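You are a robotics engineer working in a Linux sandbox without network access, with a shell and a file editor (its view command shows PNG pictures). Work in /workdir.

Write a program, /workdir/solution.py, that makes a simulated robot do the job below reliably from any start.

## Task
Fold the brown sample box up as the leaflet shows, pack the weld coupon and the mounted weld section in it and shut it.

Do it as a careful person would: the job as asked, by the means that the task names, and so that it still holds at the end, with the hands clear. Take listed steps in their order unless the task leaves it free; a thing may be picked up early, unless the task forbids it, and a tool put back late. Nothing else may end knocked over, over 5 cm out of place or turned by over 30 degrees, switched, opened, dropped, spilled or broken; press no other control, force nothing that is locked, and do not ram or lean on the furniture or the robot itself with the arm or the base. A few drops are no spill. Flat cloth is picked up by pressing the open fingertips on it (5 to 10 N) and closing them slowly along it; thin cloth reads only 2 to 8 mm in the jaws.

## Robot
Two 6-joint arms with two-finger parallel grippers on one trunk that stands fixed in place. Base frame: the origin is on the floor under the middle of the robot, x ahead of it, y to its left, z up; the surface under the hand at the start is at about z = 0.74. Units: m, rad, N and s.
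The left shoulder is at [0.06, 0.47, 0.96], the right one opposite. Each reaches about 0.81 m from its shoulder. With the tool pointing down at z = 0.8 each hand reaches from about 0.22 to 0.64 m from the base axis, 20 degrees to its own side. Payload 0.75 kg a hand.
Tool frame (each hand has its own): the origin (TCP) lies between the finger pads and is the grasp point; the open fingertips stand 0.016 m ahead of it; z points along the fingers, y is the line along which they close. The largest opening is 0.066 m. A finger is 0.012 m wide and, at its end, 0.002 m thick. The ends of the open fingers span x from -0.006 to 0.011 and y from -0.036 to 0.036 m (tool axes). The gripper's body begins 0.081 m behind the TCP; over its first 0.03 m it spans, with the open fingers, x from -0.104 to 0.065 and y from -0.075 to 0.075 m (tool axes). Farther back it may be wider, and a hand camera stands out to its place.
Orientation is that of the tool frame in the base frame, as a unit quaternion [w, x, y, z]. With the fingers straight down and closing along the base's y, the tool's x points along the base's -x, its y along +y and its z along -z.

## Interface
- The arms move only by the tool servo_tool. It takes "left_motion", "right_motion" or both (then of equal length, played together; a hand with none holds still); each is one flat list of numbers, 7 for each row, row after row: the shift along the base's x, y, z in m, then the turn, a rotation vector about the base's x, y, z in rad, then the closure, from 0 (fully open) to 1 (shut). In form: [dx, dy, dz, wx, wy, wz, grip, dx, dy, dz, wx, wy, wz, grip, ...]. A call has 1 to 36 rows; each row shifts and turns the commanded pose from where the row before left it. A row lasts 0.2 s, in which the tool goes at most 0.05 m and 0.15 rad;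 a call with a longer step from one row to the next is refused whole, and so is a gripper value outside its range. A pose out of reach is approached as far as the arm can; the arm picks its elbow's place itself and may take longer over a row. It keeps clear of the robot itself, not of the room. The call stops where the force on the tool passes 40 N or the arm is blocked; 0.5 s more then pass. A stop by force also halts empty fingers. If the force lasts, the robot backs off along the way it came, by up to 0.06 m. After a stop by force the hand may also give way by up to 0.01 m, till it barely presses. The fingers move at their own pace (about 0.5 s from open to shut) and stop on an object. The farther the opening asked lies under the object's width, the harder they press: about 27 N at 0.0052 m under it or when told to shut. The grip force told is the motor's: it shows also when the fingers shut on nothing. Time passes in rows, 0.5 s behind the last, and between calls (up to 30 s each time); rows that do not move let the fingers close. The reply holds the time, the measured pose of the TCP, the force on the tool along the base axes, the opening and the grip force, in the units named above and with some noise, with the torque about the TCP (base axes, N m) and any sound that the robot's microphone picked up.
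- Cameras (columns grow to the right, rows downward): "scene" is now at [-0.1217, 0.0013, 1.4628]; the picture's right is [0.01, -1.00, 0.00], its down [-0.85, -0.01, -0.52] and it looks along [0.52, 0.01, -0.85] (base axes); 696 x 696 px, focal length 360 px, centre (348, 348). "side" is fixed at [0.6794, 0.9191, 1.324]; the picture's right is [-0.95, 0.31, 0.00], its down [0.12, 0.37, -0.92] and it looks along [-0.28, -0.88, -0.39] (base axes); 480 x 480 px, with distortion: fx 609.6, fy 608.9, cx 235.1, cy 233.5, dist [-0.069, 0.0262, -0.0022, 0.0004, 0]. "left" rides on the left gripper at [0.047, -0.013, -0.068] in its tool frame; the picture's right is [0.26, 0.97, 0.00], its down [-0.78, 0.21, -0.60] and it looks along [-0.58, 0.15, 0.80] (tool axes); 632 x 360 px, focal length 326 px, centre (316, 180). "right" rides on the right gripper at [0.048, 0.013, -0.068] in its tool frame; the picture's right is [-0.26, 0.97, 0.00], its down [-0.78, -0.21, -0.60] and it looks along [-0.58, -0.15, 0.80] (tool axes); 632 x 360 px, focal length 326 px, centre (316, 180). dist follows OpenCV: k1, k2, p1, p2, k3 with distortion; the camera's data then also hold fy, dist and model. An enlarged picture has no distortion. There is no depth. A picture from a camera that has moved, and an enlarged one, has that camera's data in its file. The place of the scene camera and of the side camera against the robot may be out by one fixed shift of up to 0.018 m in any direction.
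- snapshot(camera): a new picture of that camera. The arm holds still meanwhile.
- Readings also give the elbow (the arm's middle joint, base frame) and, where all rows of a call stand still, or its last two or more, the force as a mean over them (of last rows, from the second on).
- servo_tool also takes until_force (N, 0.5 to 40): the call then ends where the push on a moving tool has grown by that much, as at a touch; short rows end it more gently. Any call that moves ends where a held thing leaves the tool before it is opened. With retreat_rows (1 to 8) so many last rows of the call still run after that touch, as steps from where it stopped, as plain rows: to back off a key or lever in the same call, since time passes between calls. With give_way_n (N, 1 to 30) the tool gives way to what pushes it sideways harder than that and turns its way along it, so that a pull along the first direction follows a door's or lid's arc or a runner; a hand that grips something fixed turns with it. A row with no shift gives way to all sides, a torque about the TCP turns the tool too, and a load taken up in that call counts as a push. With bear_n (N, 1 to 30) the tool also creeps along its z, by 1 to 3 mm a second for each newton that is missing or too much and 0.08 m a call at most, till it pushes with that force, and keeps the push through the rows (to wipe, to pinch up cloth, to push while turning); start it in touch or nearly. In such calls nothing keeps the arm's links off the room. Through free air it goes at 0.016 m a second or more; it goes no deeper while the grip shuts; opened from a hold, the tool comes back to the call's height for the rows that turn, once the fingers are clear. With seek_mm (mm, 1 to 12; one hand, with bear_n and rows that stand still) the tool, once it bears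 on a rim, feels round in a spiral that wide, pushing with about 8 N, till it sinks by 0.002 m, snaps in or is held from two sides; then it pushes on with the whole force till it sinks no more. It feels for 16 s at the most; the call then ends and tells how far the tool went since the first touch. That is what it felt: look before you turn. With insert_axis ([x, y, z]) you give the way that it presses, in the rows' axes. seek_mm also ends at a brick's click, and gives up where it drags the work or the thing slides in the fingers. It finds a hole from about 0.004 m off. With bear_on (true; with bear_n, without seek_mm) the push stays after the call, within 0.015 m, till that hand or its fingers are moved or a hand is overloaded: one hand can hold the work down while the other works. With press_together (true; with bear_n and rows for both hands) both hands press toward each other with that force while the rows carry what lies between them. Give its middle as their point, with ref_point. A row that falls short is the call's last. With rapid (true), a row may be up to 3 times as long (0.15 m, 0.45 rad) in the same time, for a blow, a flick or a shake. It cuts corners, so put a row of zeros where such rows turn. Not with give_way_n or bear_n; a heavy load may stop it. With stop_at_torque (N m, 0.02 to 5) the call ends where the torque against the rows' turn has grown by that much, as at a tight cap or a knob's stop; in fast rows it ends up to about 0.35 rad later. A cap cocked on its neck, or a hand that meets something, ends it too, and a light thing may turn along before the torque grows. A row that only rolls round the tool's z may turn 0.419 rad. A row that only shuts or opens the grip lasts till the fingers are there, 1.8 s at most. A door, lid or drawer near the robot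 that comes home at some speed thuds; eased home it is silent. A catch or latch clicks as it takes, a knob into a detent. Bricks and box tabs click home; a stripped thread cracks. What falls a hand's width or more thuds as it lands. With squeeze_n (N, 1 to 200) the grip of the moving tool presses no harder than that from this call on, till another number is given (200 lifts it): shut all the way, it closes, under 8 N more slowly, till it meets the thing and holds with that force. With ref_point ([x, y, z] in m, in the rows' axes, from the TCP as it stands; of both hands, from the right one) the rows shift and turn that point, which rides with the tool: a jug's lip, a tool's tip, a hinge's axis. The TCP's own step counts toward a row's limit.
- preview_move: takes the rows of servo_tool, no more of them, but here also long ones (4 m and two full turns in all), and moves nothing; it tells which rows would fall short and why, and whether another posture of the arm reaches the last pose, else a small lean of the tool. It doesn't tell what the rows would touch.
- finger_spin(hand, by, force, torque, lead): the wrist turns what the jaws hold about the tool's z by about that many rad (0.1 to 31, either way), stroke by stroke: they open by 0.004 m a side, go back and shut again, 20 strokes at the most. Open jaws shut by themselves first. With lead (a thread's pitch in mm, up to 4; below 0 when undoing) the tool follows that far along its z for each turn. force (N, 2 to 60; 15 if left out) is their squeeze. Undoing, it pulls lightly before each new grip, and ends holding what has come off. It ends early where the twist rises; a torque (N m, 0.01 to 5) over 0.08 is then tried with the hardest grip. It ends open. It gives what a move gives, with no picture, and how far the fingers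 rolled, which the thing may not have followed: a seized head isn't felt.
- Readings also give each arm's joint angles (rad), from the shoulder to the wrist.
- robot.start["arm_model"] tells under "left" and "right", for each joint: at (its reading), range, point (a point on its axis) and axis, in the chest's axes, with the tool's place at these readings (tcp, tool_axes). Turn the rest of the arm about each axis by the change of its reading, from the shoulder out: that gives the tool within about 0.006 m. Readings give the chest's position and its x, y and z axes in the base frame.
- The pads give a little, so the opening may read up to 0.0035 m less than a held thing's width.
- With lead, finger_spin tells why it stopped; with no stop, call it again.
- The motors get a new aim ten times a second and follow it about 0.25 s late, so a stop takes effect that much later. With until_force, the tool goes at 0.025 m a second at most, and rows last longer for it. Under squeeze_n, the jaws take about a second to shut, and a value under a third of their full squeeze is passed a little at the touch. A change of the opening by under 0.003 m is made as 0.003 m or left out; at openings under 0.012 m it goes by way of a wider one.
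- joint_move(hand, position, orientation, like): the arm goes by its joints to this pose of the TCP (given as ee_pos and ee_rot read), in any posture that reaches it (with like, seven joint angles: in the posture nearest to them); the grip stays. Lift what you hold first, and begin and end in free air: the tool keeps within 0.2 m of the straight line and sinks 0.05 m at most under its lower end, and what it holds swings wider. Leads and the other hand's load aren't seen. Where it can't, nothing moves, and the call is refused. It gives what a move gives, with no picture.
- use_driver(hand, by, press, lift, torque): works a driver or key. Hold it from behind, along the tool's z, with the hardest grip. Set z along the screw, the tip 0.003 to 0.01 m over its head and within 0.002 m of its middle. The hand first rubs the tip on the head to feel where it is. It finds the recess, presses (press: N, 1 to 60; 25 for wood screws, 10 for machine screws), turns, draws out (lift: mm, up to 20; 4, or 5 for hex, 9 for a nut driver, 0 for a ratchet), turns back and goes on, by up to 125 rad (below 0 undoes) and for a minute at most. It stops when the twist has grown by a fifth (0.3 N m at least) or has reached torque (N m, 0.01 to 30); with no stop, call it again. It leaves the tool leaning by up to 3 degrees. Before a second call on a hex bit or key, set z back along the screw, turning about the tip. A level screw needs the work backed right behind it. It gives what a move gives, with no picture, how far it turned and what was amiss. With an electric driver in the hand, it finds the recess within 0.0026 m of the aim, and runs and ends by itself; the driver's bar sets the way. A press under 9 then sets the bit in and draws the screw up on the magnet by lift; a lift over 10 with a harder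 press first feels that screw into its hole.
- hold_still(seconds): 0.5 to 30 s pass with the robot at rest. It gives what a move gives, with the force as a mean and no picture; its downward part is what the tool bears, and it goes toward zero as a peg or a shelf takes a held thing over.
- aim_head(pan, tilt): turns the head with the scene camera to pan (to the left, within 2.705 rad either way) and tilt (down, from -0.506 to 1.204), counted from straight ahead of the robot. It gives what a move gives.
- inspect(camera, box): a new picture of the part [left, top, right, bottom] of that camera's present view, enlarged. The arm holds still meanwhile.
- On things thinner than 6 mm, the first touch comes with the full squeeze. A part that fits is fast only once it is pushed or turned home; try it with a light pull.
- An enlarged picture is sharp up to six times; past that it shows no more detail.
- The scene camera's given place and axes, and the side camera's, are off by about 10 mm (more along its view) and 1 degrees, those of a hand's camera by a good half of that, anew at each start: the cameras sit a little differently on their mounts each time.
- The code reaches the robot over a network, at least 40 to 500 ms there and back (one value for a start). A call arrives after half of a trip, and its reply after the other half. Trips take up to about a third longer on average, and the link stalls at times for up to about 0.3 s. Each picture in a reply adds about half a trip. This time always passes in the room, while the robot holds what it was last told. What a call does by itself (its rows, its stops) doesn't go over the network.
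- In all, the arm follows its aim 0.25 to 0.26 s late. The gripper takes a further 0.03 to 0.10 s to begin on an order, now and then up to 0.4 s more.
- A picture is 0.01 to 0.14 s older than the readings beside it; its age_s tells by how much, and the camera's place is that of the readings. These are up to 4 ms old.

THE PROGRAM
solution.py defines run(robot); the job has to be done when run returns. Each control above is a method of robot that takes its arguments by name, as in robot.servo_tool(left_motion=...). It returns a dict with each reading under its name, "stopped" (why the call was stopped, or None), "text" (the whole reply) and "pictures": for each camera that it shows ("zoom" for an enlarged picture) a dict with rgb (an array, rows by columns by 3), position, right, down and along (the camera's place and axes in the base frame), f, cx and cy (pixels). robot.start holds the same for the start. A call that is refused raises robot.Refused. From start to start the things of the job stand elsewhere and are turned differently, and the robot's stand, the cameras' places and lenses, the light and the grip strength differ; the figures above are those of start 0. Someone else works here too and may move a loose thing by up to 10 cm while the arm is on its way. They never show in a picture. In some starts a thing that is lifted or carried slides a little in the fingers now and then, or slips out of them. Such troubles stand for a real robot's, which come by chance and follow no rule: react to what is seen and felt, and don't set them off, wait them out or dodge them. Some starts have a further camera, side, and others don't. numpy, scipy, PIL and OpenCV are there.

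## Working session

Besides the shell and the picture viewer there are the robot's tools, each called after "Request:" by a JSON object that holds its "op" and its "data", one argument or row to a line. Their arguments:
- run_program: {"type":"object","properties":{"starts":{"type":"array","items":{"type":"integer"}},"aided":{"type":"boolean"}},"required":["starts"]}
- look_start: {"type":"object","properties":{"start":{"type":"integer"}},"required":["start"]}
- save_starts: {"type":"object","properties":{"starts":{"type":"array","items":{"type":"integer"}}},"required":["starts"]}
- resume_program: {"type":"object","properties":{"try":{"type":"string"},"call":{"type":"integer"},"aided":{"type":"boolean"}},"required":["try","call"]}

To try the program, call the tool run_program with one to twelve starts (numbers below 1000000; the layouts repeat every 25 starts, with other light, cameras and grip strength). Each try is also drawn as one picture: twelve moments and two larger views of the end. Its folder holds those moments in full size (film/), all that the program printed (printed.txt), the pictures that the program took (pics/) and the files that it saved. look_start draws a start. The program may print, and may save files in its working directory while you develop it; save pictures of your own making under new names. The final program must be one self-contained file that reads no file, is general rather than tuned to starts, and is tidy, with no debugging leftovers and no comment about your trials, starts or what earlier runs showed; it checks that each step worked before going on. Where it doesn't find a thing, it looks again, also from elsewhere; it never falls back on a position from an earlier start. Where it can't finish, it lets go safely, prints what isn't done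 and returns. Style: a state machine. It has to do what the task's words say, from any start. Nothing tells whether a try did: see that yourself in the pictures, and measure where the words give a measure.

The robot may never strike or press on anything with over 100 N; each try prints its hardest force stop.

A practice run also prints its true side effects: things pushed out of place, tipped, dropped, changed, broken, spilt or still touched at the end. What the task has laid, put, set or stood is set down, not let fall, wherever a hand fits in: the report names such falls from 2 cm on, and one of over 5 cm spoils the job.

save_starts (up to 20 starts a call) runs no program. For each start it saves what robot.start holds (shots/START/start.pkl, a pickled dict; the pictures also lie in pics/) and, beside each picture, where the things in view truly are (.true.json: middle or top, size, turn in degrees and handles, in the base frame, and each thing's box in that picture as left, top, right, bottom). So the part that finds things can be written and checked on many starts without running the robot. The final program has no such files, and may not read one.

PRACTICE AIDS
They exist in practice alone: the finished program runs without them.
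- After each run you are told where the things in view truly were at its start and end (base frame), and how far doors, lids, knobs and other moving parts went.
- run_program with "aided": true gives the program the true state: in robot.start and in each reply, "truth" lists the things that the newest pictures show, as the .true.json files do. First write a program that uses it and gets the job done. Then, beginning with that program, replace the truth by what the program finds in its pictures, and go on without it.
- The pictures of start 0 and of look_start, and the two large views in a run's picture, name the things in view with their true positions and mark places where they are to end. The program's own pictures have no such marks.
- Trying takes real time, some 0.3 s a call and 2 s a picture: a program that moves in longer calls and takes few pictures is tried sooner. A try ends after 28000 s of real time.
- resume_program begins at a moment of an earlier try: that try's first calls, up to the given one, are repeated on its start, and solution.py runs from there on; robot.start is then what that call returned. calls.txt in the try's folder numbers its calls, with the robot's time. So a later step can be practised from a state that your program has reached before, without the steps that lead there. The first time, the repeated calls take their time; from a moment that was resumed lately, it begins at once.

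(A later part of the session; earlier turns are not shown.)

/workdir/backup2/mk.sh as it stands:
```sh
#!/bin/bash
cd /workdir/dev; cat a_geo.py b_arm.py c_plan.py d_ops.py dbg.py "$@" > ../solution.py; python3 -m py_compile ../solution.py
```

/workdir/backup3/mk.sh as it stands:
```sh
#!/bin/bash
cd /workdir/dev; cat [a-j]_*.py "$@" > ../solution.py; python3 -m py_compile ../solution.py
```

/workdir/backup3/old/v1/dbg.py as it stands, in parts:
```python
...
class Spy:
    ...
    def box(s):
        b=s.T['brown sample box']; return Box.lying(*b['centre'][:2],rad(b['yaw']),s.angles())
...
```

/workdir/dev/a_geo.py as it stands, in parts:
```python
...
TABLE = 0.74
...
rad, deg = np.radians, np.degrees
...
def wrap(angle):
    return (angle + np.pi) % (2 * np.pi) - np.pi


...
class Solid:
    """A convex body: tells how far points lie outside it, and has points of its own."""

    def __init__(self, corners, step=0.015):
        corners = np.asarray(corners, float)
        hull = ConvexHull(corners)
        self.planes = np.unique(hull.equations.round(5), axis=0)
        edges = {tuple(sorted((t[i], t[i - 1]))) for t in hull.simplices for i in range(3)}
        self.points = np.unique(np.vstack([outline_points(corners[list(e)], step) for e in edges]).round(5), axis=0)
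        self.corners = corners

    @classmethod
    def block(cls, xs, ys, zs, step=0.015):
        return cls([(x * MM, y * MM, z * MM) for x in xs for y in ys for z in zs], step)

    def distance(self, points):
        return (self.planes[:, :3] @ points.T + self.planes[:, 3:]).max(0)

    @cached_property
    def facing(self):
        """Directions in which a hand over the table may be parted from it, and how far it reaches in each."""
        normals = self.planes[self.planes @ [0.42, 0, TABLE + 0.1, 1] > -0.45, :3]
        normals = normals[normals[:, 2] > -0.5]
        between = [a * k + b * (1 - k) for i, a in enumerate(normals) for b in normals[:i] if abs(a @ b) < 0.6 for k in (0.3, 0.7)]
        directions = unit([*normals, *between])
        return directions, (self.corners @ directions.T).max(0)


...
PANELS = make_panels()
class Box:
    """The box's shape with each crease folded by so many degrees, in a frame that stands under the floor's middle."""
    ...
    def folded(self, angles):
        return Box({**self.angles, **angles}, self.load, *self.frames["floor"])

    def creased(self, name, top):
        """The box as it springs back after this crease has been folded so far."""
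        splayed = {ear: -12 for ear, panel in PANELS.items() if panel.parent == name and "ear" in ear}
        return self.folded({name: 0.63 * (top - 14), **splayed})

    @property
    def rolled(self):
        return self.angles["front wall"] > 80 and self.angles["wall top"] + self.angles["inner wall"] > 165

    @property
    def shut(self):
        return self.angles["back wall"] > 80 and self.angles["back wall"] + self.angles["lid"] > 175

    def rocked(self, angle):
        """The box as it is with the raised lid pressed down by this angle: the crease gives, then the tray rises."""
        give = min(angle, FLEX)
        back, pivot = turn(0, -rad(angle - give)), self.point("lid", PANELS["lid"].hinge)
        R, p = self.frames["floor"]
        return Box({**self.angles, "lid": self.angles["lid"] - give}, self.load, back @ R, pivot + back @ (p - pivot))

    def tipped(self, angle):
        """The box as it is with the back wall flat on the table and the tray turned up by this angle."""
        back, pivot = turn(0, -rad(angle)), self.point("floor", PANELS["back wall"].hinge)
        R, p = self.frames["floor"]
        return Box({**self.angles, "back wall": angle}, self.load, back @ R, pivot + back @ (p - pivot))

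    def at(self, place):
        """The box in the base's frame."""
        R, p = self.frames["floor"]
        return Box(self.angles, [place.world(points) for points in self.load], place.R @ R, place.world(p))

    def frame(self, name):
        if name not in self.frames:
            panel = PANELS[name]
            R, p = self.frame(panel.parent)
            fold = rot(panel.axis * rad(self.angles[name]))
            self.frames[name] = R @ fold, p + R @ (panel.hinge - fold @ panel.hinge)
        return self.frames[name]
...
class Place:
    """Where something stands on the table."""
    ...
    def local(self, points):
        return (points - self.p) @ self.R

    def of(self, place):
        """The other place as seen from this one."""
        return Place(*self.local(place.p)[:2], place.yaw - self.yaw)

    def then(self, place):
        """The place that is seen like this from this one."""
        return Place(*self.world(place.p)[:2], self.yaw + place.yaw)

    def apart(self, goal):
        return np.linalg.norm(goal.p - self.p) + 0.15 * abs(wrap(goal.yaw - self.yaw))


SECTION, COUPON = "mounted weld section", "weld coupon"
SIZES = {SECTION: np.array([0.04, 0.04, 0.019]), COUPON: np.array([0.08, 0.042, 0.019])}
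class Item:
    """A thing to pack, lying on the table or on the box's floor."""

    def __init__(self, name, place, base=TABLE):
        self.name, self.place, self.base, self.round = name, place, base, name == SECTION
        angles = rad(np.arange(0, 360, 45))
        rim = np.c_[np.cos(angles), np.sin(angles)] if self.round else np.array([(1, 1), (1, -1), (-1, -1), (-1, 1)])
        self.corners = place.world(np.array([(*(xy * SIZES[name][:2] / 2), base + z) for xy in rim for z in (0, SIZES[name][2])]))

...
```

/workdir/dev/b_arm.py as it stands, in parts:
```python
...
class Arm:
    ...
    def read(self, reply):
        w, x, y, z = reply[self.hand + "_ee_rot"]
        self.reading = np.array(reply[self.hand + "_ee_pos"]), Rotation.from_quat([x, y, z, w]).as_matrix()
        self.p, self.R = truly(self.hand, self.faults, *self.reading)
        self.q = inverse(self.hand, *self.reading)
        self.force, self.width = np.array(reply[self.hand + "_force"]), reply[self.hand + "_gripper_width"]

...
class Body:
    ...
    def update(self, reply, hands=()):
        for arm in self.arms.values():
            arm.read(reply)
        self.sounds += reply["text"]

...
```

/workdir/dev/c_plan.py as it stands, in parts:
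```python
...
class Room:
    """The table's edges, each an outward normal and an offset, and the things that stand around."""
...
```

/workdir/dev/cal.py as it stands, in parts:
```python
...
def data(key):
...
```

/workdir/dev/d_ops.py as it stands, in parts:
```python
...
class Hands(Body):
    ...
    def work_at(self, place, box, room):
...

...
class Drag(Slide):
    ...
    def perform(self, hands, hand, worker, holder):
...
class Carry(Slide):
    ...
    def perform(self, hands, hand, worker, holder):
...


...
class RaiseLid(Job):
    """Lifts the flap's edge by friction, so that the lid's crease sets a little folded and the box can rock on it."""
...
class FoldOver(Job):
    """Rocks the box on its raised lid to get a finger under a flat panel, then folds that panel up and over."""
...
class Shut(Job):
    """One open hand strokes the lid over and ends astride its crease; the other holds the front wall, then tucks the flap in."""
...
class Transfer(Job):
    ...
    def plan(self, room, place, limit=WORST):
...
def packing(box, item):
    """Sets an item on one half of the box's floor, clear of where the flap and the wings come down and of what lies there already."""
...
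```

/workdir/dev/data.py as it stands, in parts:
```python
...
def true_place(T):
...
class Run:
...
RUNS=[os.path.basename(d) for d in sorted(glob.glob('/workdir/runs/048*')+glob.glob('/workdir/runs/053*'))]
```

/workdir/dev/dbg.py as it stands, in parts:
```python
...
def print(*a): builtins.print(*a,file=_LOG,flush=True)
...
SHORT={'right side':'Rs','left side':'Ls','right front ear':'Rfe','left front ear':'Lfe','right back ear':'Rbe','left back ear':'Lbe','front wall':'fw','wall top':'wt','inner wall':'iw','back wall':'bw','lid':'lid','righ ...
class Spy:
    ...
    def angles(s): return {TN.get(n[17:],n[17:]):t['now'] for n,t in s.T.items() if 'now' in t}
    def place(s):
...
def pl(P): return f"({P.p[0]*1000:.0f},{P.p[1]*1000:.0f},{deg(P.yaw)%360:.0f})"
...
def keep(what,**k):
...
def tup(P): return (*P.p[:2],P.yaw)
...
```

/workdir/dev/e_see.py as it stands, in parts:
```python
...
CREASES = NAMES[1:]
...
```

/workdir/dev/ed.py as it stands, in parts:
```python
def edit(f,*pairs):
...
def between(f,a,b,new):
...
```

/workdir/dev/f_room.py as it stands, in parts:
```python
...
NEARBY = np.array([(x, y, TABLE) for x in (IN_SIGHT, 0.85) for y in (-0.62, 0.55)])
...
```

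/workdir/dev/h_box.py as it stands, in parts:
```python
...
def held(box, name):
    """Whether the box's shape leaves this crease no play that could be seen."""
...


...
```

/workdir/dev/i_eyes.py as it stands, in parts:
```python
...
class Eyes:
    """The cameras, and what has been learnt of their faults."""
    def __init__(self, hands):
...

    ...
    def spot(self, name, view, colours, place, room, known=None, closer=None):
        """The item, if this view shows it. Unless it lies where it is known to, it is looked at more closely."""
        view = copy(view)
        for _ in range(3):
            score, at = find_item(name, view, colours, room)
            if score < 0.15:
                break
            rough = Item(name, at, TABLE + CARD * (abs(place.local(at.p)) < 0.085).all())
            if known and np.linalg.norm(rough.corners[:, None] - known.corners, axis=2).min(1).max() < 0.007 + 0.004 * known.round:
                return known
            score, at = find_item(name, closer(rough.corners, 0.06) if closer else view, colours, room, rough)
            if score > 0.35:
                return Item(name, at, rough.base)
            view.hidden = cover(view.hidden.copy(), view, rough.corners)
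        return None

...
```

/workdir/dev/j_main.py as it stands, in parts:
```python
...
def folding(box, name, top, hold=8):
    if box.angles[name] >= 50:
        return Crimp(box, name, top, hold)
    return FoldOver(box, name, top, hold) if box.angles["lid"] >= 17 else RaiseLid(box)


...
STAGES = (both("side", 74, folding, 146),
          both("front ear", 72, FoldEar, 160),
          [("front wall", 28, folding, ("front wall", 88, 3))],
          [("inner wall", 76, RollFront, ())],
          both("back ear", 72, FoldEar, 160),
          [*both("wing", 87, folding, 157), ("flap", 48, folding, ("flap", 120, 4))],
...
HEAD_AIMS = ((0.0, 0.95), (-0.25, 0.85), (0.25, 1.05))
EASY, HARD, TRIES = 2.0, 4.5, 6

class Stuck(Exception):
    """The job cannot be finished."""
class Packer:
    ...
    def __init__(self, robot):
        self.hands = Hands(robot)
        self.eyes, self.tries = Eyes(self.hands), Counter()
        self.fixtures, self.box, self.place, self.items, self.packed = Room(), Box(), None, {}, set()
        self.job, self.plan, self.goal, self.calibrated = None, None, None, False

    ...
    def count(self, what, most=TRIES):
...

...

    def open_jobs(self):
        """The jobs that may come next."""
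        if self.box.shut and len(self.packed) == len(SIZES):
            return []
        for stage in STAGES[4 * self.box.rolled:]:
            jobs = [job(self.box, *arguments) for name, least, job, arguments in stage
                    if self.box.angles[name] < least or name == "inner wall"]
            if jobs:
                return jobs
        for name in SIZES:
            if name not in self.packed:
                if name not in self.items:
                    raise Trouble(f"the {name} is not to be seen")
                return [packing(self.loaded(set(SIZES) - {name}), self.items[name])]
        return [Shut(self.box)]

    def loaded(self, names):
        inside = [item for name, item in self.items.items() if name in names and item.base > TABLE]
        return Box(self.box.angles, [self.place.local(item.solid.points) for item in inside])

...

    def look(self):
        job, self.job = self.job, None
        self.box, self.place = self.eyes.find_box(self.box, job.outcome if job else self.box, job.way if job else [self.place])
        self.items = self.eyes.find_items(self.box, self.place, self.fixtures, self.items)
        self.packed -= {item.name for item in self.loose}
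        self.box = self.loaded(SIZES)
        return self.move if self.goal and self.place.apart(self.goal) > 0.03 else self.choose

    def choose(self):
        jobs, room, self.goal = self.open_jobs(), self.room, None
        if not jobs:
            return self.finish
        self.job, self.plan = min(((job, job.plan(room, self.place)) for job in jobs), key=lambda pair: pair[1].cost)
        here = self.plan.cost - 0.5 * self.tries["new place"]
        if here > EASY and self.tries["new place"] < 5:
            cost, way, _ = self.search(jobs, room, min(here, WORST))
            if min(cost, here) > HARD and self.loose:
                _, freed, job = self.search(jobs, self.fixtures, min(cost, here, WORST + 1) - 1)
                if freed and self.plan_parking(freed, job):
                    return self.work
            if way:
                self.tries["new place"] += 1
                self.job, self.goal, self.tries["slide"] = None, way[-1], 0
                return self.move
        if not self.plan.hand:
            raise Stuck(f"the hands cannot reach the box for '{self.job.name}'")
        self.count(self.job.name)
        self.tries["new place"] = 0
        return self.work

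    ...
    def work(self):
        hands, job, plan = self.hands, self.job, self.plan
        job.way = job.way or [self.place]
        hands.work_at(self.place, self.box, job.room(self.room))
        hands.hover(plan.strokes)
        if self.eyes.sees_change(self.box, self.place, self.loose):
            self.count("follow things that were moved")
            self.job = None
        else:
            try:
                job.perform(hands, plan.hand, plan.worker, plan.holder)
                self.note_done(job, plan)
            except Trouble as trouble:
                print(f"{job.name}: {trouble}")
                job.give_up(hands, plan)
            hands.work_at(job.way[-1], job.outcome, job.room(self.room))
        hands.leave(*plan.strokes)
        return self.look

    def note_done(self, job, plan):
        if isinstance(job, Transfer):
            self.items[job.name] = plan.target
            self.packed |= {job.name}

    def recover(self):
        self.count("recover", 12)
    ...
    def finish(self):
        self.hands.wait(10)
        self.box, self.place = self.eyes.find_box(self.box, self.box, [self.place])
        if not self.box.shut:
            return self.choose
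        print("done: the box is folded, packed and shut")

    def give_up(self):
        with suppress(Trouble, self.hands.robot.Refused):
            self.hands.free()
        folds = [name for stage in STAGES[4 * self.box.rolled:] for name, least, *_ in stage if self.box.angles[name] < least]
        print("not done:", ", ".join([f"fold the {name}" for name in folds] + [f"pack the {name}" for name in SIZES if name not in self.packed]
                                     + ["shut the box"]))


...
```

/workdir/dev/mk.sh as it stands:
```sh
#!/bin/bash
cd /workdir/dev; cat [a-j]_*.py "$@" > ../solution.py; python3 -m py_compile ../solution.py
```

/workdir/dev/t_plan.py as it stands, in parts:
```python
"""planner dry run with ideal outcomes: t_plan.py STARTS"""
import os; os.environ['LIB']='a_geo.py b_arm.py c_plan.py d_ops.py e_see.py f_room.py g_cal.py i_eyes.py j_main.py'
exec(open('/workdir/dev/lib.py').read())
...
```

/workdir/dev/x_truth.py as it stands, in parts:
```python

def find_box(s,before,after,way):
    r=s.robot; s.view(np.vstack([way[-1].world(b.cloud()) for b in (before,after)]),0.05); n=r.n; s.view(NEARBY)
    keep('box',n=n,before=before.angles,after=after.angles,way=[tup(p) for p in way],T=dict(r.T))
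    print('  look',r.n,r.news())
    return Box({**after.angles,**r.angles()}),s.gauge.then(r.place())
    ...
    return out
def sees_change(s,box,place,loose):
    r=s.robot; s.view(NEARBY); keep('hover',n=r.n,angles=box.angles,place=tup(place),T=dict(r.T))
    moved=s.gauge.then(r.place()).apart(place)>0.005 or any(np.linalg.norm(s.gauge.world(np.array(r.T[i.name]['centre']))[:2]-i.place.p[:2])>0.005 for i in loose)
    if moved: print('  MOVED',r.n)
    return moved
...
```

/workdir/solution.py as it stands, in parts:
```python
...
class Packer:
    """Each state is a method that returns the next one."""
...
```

```bash
cd /workdir/dev; python3 - <<'E'
from ed import *
edit('a_geo.py',('''    def __init__(self, name, place, base=TABLE):
        self.name, self.place, self.base, self.round = name, place, base, name == SECTION
''','''    def __init__(self, name, place, base=TABLE, measured=False):
        self.name, self.place, self.base, self.round, self.measured = name, place, base, name == SECTION, measured
'''),('''    @cached_property
    def solid(self):
        return Solid(self.corners, 0.008)
''','''    @cached_property
    def solid(self):
        return Solid(self.corners, 0.008)

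    def stowed(self, place):
        """Whether it lies in the box that stands here, clear of where the flap and the wings come down."""
        return self.base > TABLE and (abs(place.local(self.corners)[:, :2] - [0, 0.008]) < [0.08, 0.072]).all()
'''))
edit('i_eyes.py',('''if known and np.linalg.norm(rough.corners[:, None] - known.corners, axis=2).min(1).max() < 0.007 + 0.004 * known.round:''',
'''if known and known.measured and cdist(rough.corners, known.corners).min(1).max() < 0.009:'''),
('return Item(name, at, rough.base)','return Item(name, at, rough.base, True)'))
edit('j_main.py',
('''    return FoldOver(box, name, top, hold) if box.angles["lid"] >= 17 else RaiseLid(box)''',
'''    return FoldOver(box, name, top, hold) if box.angles["lid"] >= 16 or PANELS[name].parent == "lid" else RaiseLid(box)'''),
('EASY, HARD, TRIES = 2.0, 4.5, 6','EASY, HARD, TRIES, DOUBT = 2.0, 4.5, 6, 15'),
('self.items, self.packed = Room()','self.items, self.folded = Room()'))
between('j_main.py','    def open_jobs(','    def loaded(','''    @property
    def missing(self):
        return [name for name in SIZES if name not in self.items]

    @property
    def unpacked(self):
        return [name for name in SIZES if name in self.missing or not self.items[name].stowed(self.place)]

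    def open_stages(self):
        """The folds that are still to be made. One that was good before has to have opened beyond doubt."""
        stages = [[(name, job, arguments) for name, least, job, arguments in stage
                   if self.box.angles[name] < least - DOUBT * (name in self.folded) or name == "inner wall"]
                  for stage in STAGES[4 * self.box.rolled:]]
        self.folded = set(CREASES) - {name for stage in stages for name, *_ in stage}
        return [] if self.box.shut else [stage for stage in stages if stage]

    def open_jobs(self):
        """The jobs that may come next."""
        for stage in self.open_stages():
            return [job(self.box, *arguments) for _, job, arguments in stage]
        if self.unpacked:
            return [packing(self.loaded(set(SIZES) - {name}), self.items[name]) for name in self.unpacked if name in self.items][:1]
        return [Shut(self.box)]

''')
between('j_main.py','    def look(','        self.job, self.plan = min(','''    def look(self):
        job, old = self.job, self.place
        self.box, self.place = self.eyes.find_box(self.box, job.outcome if job else self.box, job.way if job else [old], self.fixtures)
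        carried = {name: Item(name, self.place.then(old.of(item.place)), item.base) for name, item in self.items.items() if item.base > TABLE}
        self.job, self.items = None, self.eyes.find_items(self.box, self.place, self.fixtures, {**self.items, **carried})
        self.box = self.loaded(SIZES)
        if self.missing and self.tries["find the items"] < 2:
            return self.seek
        return self.move if self.goal and self.place.apart(self.goal) > 0.03 else self.choose

    def seek(self):
        self.count("find the items")
        self.hands.work_at(self.place, self.box, self.room)
        self.items.update(self.eyes.seek_items(self.missing, self.place, self.fixtures))
        return self.look

    def choose(self):
        if self.box.shut:
            return self.finish
        jobs, room, self.goal = self.open_jobs(), self.room, None
        if not jobs:
            return self.seek
''')
edit('j_main.py',('''        if self.eyes.sees_change(self.box, self.place, self.loose):
            self.count("follow things that were moved")
            self.job = None
        else:
            try:
                job.perform(hands, plan.hand, plan.worker, plan.holder)
                self.note_done(job, plan)
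''','''        if self.tries["things moved"] < 3 and self.eyes.sees_change(self.box, self.place, self.loose, self.fixtures):
            self.tries.update({"things moved": 1, job.name: -1})
            self.job = None
        else:
            self.tries["things moved"] = 0
            try:
                job.perform(hands, plan.hand, plan.worker, plan.holder)
                if isinstance(job, Transfer):
                    self.items[job.name] = plan.target
'''),('''    def note_done(self, job, plan):
        if isinstance(job, Transfer):
            self.items[job.name] = plan.target
            self.packed |= {job.name}

''',''),
('''self.eyes.find_box(self.box, self.box, [self.place])
        if not self.box.shut:
            return self.choose
''','''self.eyes.find_box(self.box, self.box, [self.place], self.fixtures)
        if not self.box.shut:
            return self.look
        if self.unpacked:
            raise Stuck("an item lies outside the shut box")
'''),
('''        folds = [name for stage in STAGES[4 * self.box.rolled:] for name, least, *_ in stage if self.box.angles[name] < least]
        print("not done:", ", ".join([f"fold the {name}" for name in folds] + [f"pack the {name}" for name in SIZES if name not in self.packed]
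                                     + ["shut the box"]))
''','''        undone = [f"fold the {name}" for stage in self.open_stages() for name, *_ in stage] + [f"pack the {name}" for name in self.unpacked]
        print("not done:", ", ".join(undone + ["shut the box"] * (not self.box.shut)))
'''))
edit('x_truth.py',('def find_box(s,before,after,way):','def find_box(s,before,after,way,room):'),('def sees_change(s,box,place,loose):','def sees_change(s,box,place,loose,room):'))
E
cat > x_cmp.py <<'E'

_fb,_fi,_sc,_sk=Eyes.find_box,Eyes.find_items,Eyes.sees_change,Eyes.seek_items
def _gauge(s): return getattr(s,'gauge',None) if s.robot.T else None
def find_box(s,before,after,way,room):
    r=s.robot; n=r.n
    try: b,P=_fb(s,before,after,way,room)
    finally: keep('box',n=r.n,wide=n+1,before=before.angles,after=after.angles,way=[tup(p) for p in way],T=dict(r.T))
    txt=' '.join(f'{SHORT[k]}={b.angles[k]:.0f}' for k in CREASES if abs(b.angles[k]-before.angles[k])>2.5)
    if _gauge(s):
        d=s.gauge.then(r.place()).of(P); A=r.angles()
        txt+=f' | err({d.p[0]*1000:.0f},{d.p[1]*1000:.0f},{deg(wrap(d.yaw)):.1f}) '+' '.join(f'{SHORT[k]}:{b.angles[k]:.0f}/{A[k]:.0f}' for k in A if abs(b.angles[k]-A[k])>4 and not held(b,k))
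    print('  look',r.n,pl(P),'AGAIN'*(r.n-n>2),txt)
    keep('fit',n=r.n,angles=b.angles,place=tup(P))
    return b,P
def _show(s,items,known):
    r=s.robot
    for n,i in items.items():
        if i is not known.get(n):
            e=''
            if _gauge(s) and n in r.T:
                t=r.T[n]; d=s.gauge.then(Place(*t['centre'][:2],rad(t['yaw']))).of(i.place); e=f"err {np.hypot(*d.p[:2])*1000:.0f}mm {deg(wrap(2*d.yaw)/2)*(n==COUPON):.0f}d tilt {t['tilt']}"
            print('  item',r.n,n,pl(i.place),'in'*(i.base>TABLE),e)
def find_items(s,box,place,room,known):
    items=_fi(s,box,place,room,known); _show(s,items,known)
    for n in SIZES:
        if n not in items: print('  item MISSING',n)
    return items
def seek_items(s,names,place,room):
    items=_sk(s,names,place,room); print('  seek',names,list(items)); _show(s,items,{}); return items
def sees_change(s,box,place,loose,room):
    moved=_sc(s,box,place,loose,room); r=s.robot; keep('hover',n=r.n,angles=box.angles,place=tup(place),T=dict(r.T))
    if moved: print('  MOVED',r.n)
    return moved
Eyes.find_box,Eyes.find_items,Eyes.sees_change,Eyes.seek_items=find_box,find_items,sees_change,seek_items
E
cat x_fake.py fake.py sum.py; ./mk.sh dbg.py x_truth.py x_fake.py && OMP_NUM_THREADS=1 timeout 500 python3 fake.py 5; grep -v "^[0-9]" /tmp/fake/out.txt | cut -c1-120 | tail -12
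```

```text
def _fcal(s,room):
    first,x=s.sight_blank(); s.hands.work_at(Place(*x[:3]),Box(),room)
    for h in HANDS:
        for q in viewpoints(h,Place(*x[:3]),room): s.hands.travel({h:(q,0.0)}); print('  vp',h,_ints(deg(q)),_ints(forward(h,q)[0]*1000))
        s.hands.home(h)
    return s.robot.place()
Eyes.calibrate=_fcal
_w2=Packer.work
def _fwork(s):
    j=s.job; p=s.plan; n=_w2(s); r=s.hands.robot; T=r.r.s['truth']; inv={v:k for k,v in TN.items()}
    T[:]=[t for t in T if 'now' not in t]+[{'name':'brown sample box '+inv.get(k,k),'now':a,'pivot':[9,9,9]} for k,a in j.outcome.angles.items()]
    for t in T:
        if t['name']=='brown sample box': t['centre'][:2]=j.way[-1].p[:2]; t['yaw']=deg(j.way[-1].yaw)
        if t['name']==j.name: t['centre'][:2]=p.target.place.p[:2]; t['yaw']=deg(p.target.place.yaw)
        elif t['name'] in s.packed: P=j.way[-1].then(j.way[0].of(s.items[t['name']].place)); t['centre'][:2]=P.p[:2]; t['yaw']=deg(P.yaw)
    return n
Packer.work=_fwork
Transfer.holds=lambda s,a: True
"""kinematic stand-in that only catches Python errors: fake.py [start]"""
import sys,os,json,glob,pickle,runpy,numpy as np
from scipy.spatial.transform import Rotation as Rot
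os.environ['FAKE']='1'
st=int(sys.argv[1]) if len(sys.argv)>1 else 10
class Fake:
    class Refused(Exception): pass
    def __init__(s):
        s.start=pickle.load(open(f'/workdir/shots/{st}/start.pkl','rb'))
        d=json.load(open(f'/workdir/shots/{st}/pics/000_scene.true.json')); s.start['truth']=d if isinstance(d,list) else d['things']
        if len(sys.argv)>4:
            for t in s.start['truth']:
                if t['name']=='brown sample box': t['centre'][:2]=map(float,sys.argv[2:4]); t['yaw']=float(sys.argv[4])
                for a in sys.argv[5:]:
                    if t['name'].endswith(a.split('=')[0].replace('_',' ')): t['now']=float(a.split('=')[1])
        for f in glob.glob(f'/workdir/shots/{st}/pics/*.true.json'): s.start['truth']+=[t for t in json.load(open(f))['things'] if t['name'] not in [u['name'] for u in s.start['truth']]]
        s.s=dict(s.start); s.s['text']=''; s.s['stopped']=None
        s.P={h:np.array(s.s[h+'_ee_pos']) for h in('left','right')}; s.R={h:Rot.from_quat(np.roll(s.s[h+'_ee_rot'],-1)) for h in s.P}
    def servo_tool(s,**k):
        for h in s.P:
            if h+'_motion' not in k: continue
            M=np.array(k[h+'_motion']).reshape(-1,7); assert len(M)<=36 and np.isfinite(M).all()
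            assert np.linalg.norm(M[:,:3],axis=1).max()<=.05 and np.linalg.norm(M[:,3:6],axis=1).max()<=.15 and 0<=M[:,6].min() and M[:,6].max()<=1
            for r in M: s.P[h]=s.P[h]+r[:3]; s.R[h]=Rot.from_rotvec(r[3:6])*s.R[h]
            p=s.P[h].copy(); w=0.033*(1-M[-1,6]); low=min(s.R[h].apply([0,y,0.016])[2] for y in(w,-w)); p[2]=max(p[2],0.742-low)
            s.s[h+'_ee_pos']=p.tolist(); s.s[h+'_ee_rot']=np.roll(s.R[h].as_quat(),1).tolist(); s.s[h+'_gripper_width']=2*w
        return dict(s.s)
    def inspect(s,**k): return {**s.s,'pictures':{'zoom':s.start['pictures']['scene']}}
    def __getattr__(s,n): return lambda **k: dict(s.s)
os.makedirs('/tmp/fake',exist_ok=True); os.chdir('/tmp/fake')
for f in glob.glob('*'): os.remove(f)
runpy.run_path('/workdir/solution.py')['run'](Fake())
"""sum.py RUNPREFIX [n]: one line per job"""
import sys,glob,re
for R in sorted(glob.glob(f'/workdir/runs/{sys.argv[1]}*')):
    print('==',R[14:]); line=''
    for l in open(R+'/out.txt'):
        if l[0].isdigit(): continue
        l=l.strip()
        if l.startswith('do '):
            if line: print(line)
            w=l.split(' |')[0]; w=re.sub(r' [lr] dir.*','',w); w=re.sub(r' cpu=\d+| move the box','',w); line=w[3:].replace('right ','R').replace('left ','L')
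        elif l.startswith('look'): line+=' => '+' '.join(l.split()[2:])
        else: line+=' !'+l[:150]
    print(line)
  vp right [55 39 75 -16 62 -102] [400 -65 843]
  vp right [58 -12 148 -69 30 -55] [298 -263 903]
  vp right [46 22 116 80 19 -11] [353 -76 843]
  vp right [27 43 64 28 105 12] [411 -193 903]
  vp right [64 19 100 -18 33 118] [318 -26 903]
  vp right [60 53 48 -15 76 139] [396 10 843]
  vp right [14 7 119 38 45 155] [417 -293 903]
  calibrated 32 (414,3,164) (414,3,164) [[-1.0, 0.0, 0.24], [0.42, 0.91, -0.76], [0.01, 1.0, -0.53], [0.83, -0.56, -0.93
  look 34 box=(414,3,164.0,0)
  item mounted weld section (318,209,287) 0 
  item weld coupon (464,272,352) 0 
  do 36 t=0 cpu=4 RaiseLid lid 0.3 (414,3,164)  r dir-90 tilt12 q[29 20 131 23 22 24] | l dir120 tilt30 q[-57 57 61 -17 Traceback (most recent call last):
  File "/workdir/dev/fake.py", line 32, in <module>
    runpy.run_path('/workdir/solution.py')['run'](Fake())
    ~~~~~~~~~~~~~~~~~~~~~~~~~~~~~~~~~~~~~~~~~~~~~^^^^^^^^
  File "/workdir/solution.py", line 2503, in run
    Packer(Spy(robot)).run()
    ~~~~~~~~~~~~~~~~~~~~~~^^
  File "/workdir/solution.py", line 2244, in run
    state = state()
  File "/workdir/solution.py", line 2538, in _fwork
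    elif t['name'] in s.packed: P=j.way[-1].then(j.way[0].of(s.items[t['name']].place)); t['centre'][:2]=P.p[:2]; t['yaw']=deg(P.yaw)
                      ^^^^^^^^
AttributeError: 'Packer' object has no attribute 'packed'. Did you mean: 'unpacked'?
```

```bash
cd /workdir/dev; sed -i "s/elif t\['name'\] in s.packed:/elif t['name'] in s.items and s.items[t['name']].base>TABLE:/" x_fake.py; ./mk.sh dbg.py x_truth.py x_fake.py && OMP_NUM_THREADS=1 timeout 500 python3 fake.py 5; grep -v "^[0-9]" /tmp/fake/out.txt | cut -c1-100 | tail -5
cat > t_eyes.py <<'E'
exec(open('/workdir/dev/data.py').read())
for name in RUNS[4:6]:
    R=Run(name); B=R.of('box'); E=Eyes.__new__(Eyes); E.colours=R.colours; items={}; old=None; zooms=0
    for r in B[:2]+B[-8:]:
        def view(points,margin=0):
            global zooms; zooms+=points is not NEARBY and len(points)<20
            return R.view(r['n']+(points is NEARBY or len(points)<20))
        E.view=view
        b,P=E.find_box(Box(r['before']),Box(r['after']),[Place(*p) for p in r['way']],R.room)
        items={**items,**{n:Item(n,P.then(old.of(i.place)),i.base) for n,i in items.items() if i.base>TABLE}}
        items=E.find_items(b,P,R.room,items); old=P
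        print(r['n'],b.shut,zooms,[(n[0],(i.place.p[:2]*1000).round(),i.stowed(P)) for n,i in items.items()],E.sees_change(b,P,[i for i in items.values() if i.base==TABLE],R.room))
E
python3 t_eyes.py
```

```text
  look 606 box=(454,63,np.float64(1594.3681918009606),0)
  do 606 t=0 cpu=61 Shut shut 0.0 (454,63,154)  r dir-75 tilt30 q[31 10 135 59 26 7] | l dir90 tilt5
  look 650 bw=88 lid=93 fl=86
  look 653 
done: the box is folded, packed and shut
66 False 2 [('m', array([352., 331.]), np.False_), ('w', array([519., 421.]), np.False_)] False
97 False 2 [('m', array([352., 331.]), np.False_), ('w', array([519., 421.]), np.False_)] False
554 False 2 [('m', array([352., 331.]), np.False_), ('w', array([519., 421.]), np.False_)] False
565 False 2 [('m', array([352., 331.]), np.False_), ('w', array([519., 421.]), np.False_)] False
582 False 3 [('w', array([519., 421.]), np.False_), ('m', array([432.,  54.]), np.True_)] False
595 False 4 [('w', array([519., 421.]), np.False_), ('m', array([432.,  54.]), np.True_)] False
615 False 6 [('m', array([432.,  54.]), np.True_), ('w', array([400., -13.]), np.True_)] False
628 False 8 [('m', array([456.,  39.]), np.True_), ('w', array([386.,  20.]), np.True_)] False
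669 True 8 [('m', array([457.,  27.]), np.True_), ('w', array([387.,   9.]), np.True_)] False
674 True 8 [('m', array([457.,  27.]), np.True_), ('w', array([387.,   9.]), np.True_)] False
66 False 2 [('m', array([619., -98.]), np.False_), ('w', array([630., 116.]), np.False_)] False
83 False 2 [('m', array([619., -98.]), np.False_), ('w', array([630., 116.]), np.False_)] False
617 False 3 [('w', array([630., 116.]), np.False_), ('m', array([ 380., -479.]), np.False_)] False
639 False 3 [('w', array([630., 116.]), np.False_), ('m', array([ 380., -479.]), np.False_)] False
658 False 4 [('w', array([630., 116.]), np.False_), ('m', array([ 418., -173.]), np.True_)] False
669 False 5 [('w', array([630., 116.]), np.False_), ('m', array([318., -66.]), np.True_)] False
690 False 7 [('m', array([304., -73.]), np.True_), ('w', array([ 381., -104.]), np.False_)] False
702 False 9 [('m', array([307., -85.]), np.True_), ('w', array([391., -89.]), np.True_)] False
742 True 9 [('m', array([305., -93.]), np.True_), ('w', array([389., -96.]), np.True_)] False
747 True 9 [('m', array([305., -93.]), np.True_), ('w', array([389., -96.]), np.True_)] False
```

```bash
cd /workdir/dev; cat > /tmp/q.py <<'E'
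exec(open('/workdir/dev/data.py').read())
for name in RUNS[4:]:
    R=Run(name)
    for r in R.of('box')[-6:]:
        P=true_place(r['T']); o=[]
        for n in SIZES:
            t=r['T'][n]; c=P.local(Item(n,Place(*t['centre'][:2],rad(t['yaw']))).corners)[:,:2]*1000
            if abs(c).max()<100: o.append(f'{n[0]} x{c[:,0].min():.0f}..{c[:,0].max():.0f} y{c[:,1].min():.0f}..{c[:,1].max():.0f}')
        print(name,r['n'],o)
E
python3 /tmp/q.py; awk '/^  do 669/{f=1} f{print; n++} n>24{exit}' ../runs/053_start17/out.txt | cut -c1-190
```

```text
053_start15 582 ['m x25..65 y11..51']
053_start15 595 ['m x25..65 y11..51']
053_start15 615 ['m x24..64 y10..50', 'w x-71..9 y12..54']
053_start15 628 ['m x25..65 y11..50', 'w x-71..9 y12..54']
053_start15 669 ['m x25..65 y11..51', 'w x-71..9 y11..54']
053_start15 674 ['m x25..65 y11..51', 'w x-71..9 y11..54']
053_start17 658 ['m x-62..-22 y13..53']
053_start17 669 ['m x-62..-22 y12..52']
053_start17 690 ['m x-62..-22 y12..52', 'w x-5..79 y18..67']
053_start17 702 ['m x-63..-23 y12..52', 'w x-4..79 y18..67']
053_start17 742 ['m x-62..-22 y12..52', 'w x-4..79 y18..68']
053_start17 747 ['m x-62..-22 y12..52', 'w x-4..79 y18..68']
053_start22 656 []
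053_start22 666 []
053_start22 686 ['m x30..68 y17..55']
053_start22 707 ['m x30..68 y17..55', 'w x-65..26 y-16..60']
053_start22 747 ['m x31..69 y17..56', 'w x-64..26 y-16..60']
053_start22 752 ['m x31..69 y17..56', 'w x-64..26 y-16..60']
053_start5 581 ['m x29..67 y14..53']
053_start5 593 ['m x24..63 y26..65']
053_start5 612 ['m x24..63 y26..65', 'w x-66..25 y-17..60']
053_start5 624 ['m x25..64 y26..65', 'w x-63..27 y-18..59']
053_start5 664 ['m x25..64 y27..66', 'w x-63..28 y-18..59']
053_start5 669 ['m x25..64 y27..66', 'w x-63..28 y-18..59']
```

```bash
cd /workdir/dev; sed -i 's/- \[0, 0.008\]) < \[0.08, 0.072\]/- [0, 0.007]) < [0.083, 0.073]/' a_geo.py
cat > x_tmp.py <<'E'

_look=Packer.look
def look(s):
    n=_look(s)
    if not hasattr(s,'sought'):
        s.sought=1; s.hands.work_at(s.place,s.box,s.room); s.eyes.seek_items(list(SIZES),s.place,s.fixtures)
    return n
Packer.look=look
E
./mk.sh dbg.py x_cmp.py x_tmp.py; python3 -c "
import runpy; runpy.run_path('/workdir/solution.py')"; python3 -m pyflakes ../solution.py 2>&1 | head
```

```text
python3.13: No module named pyflakes
```

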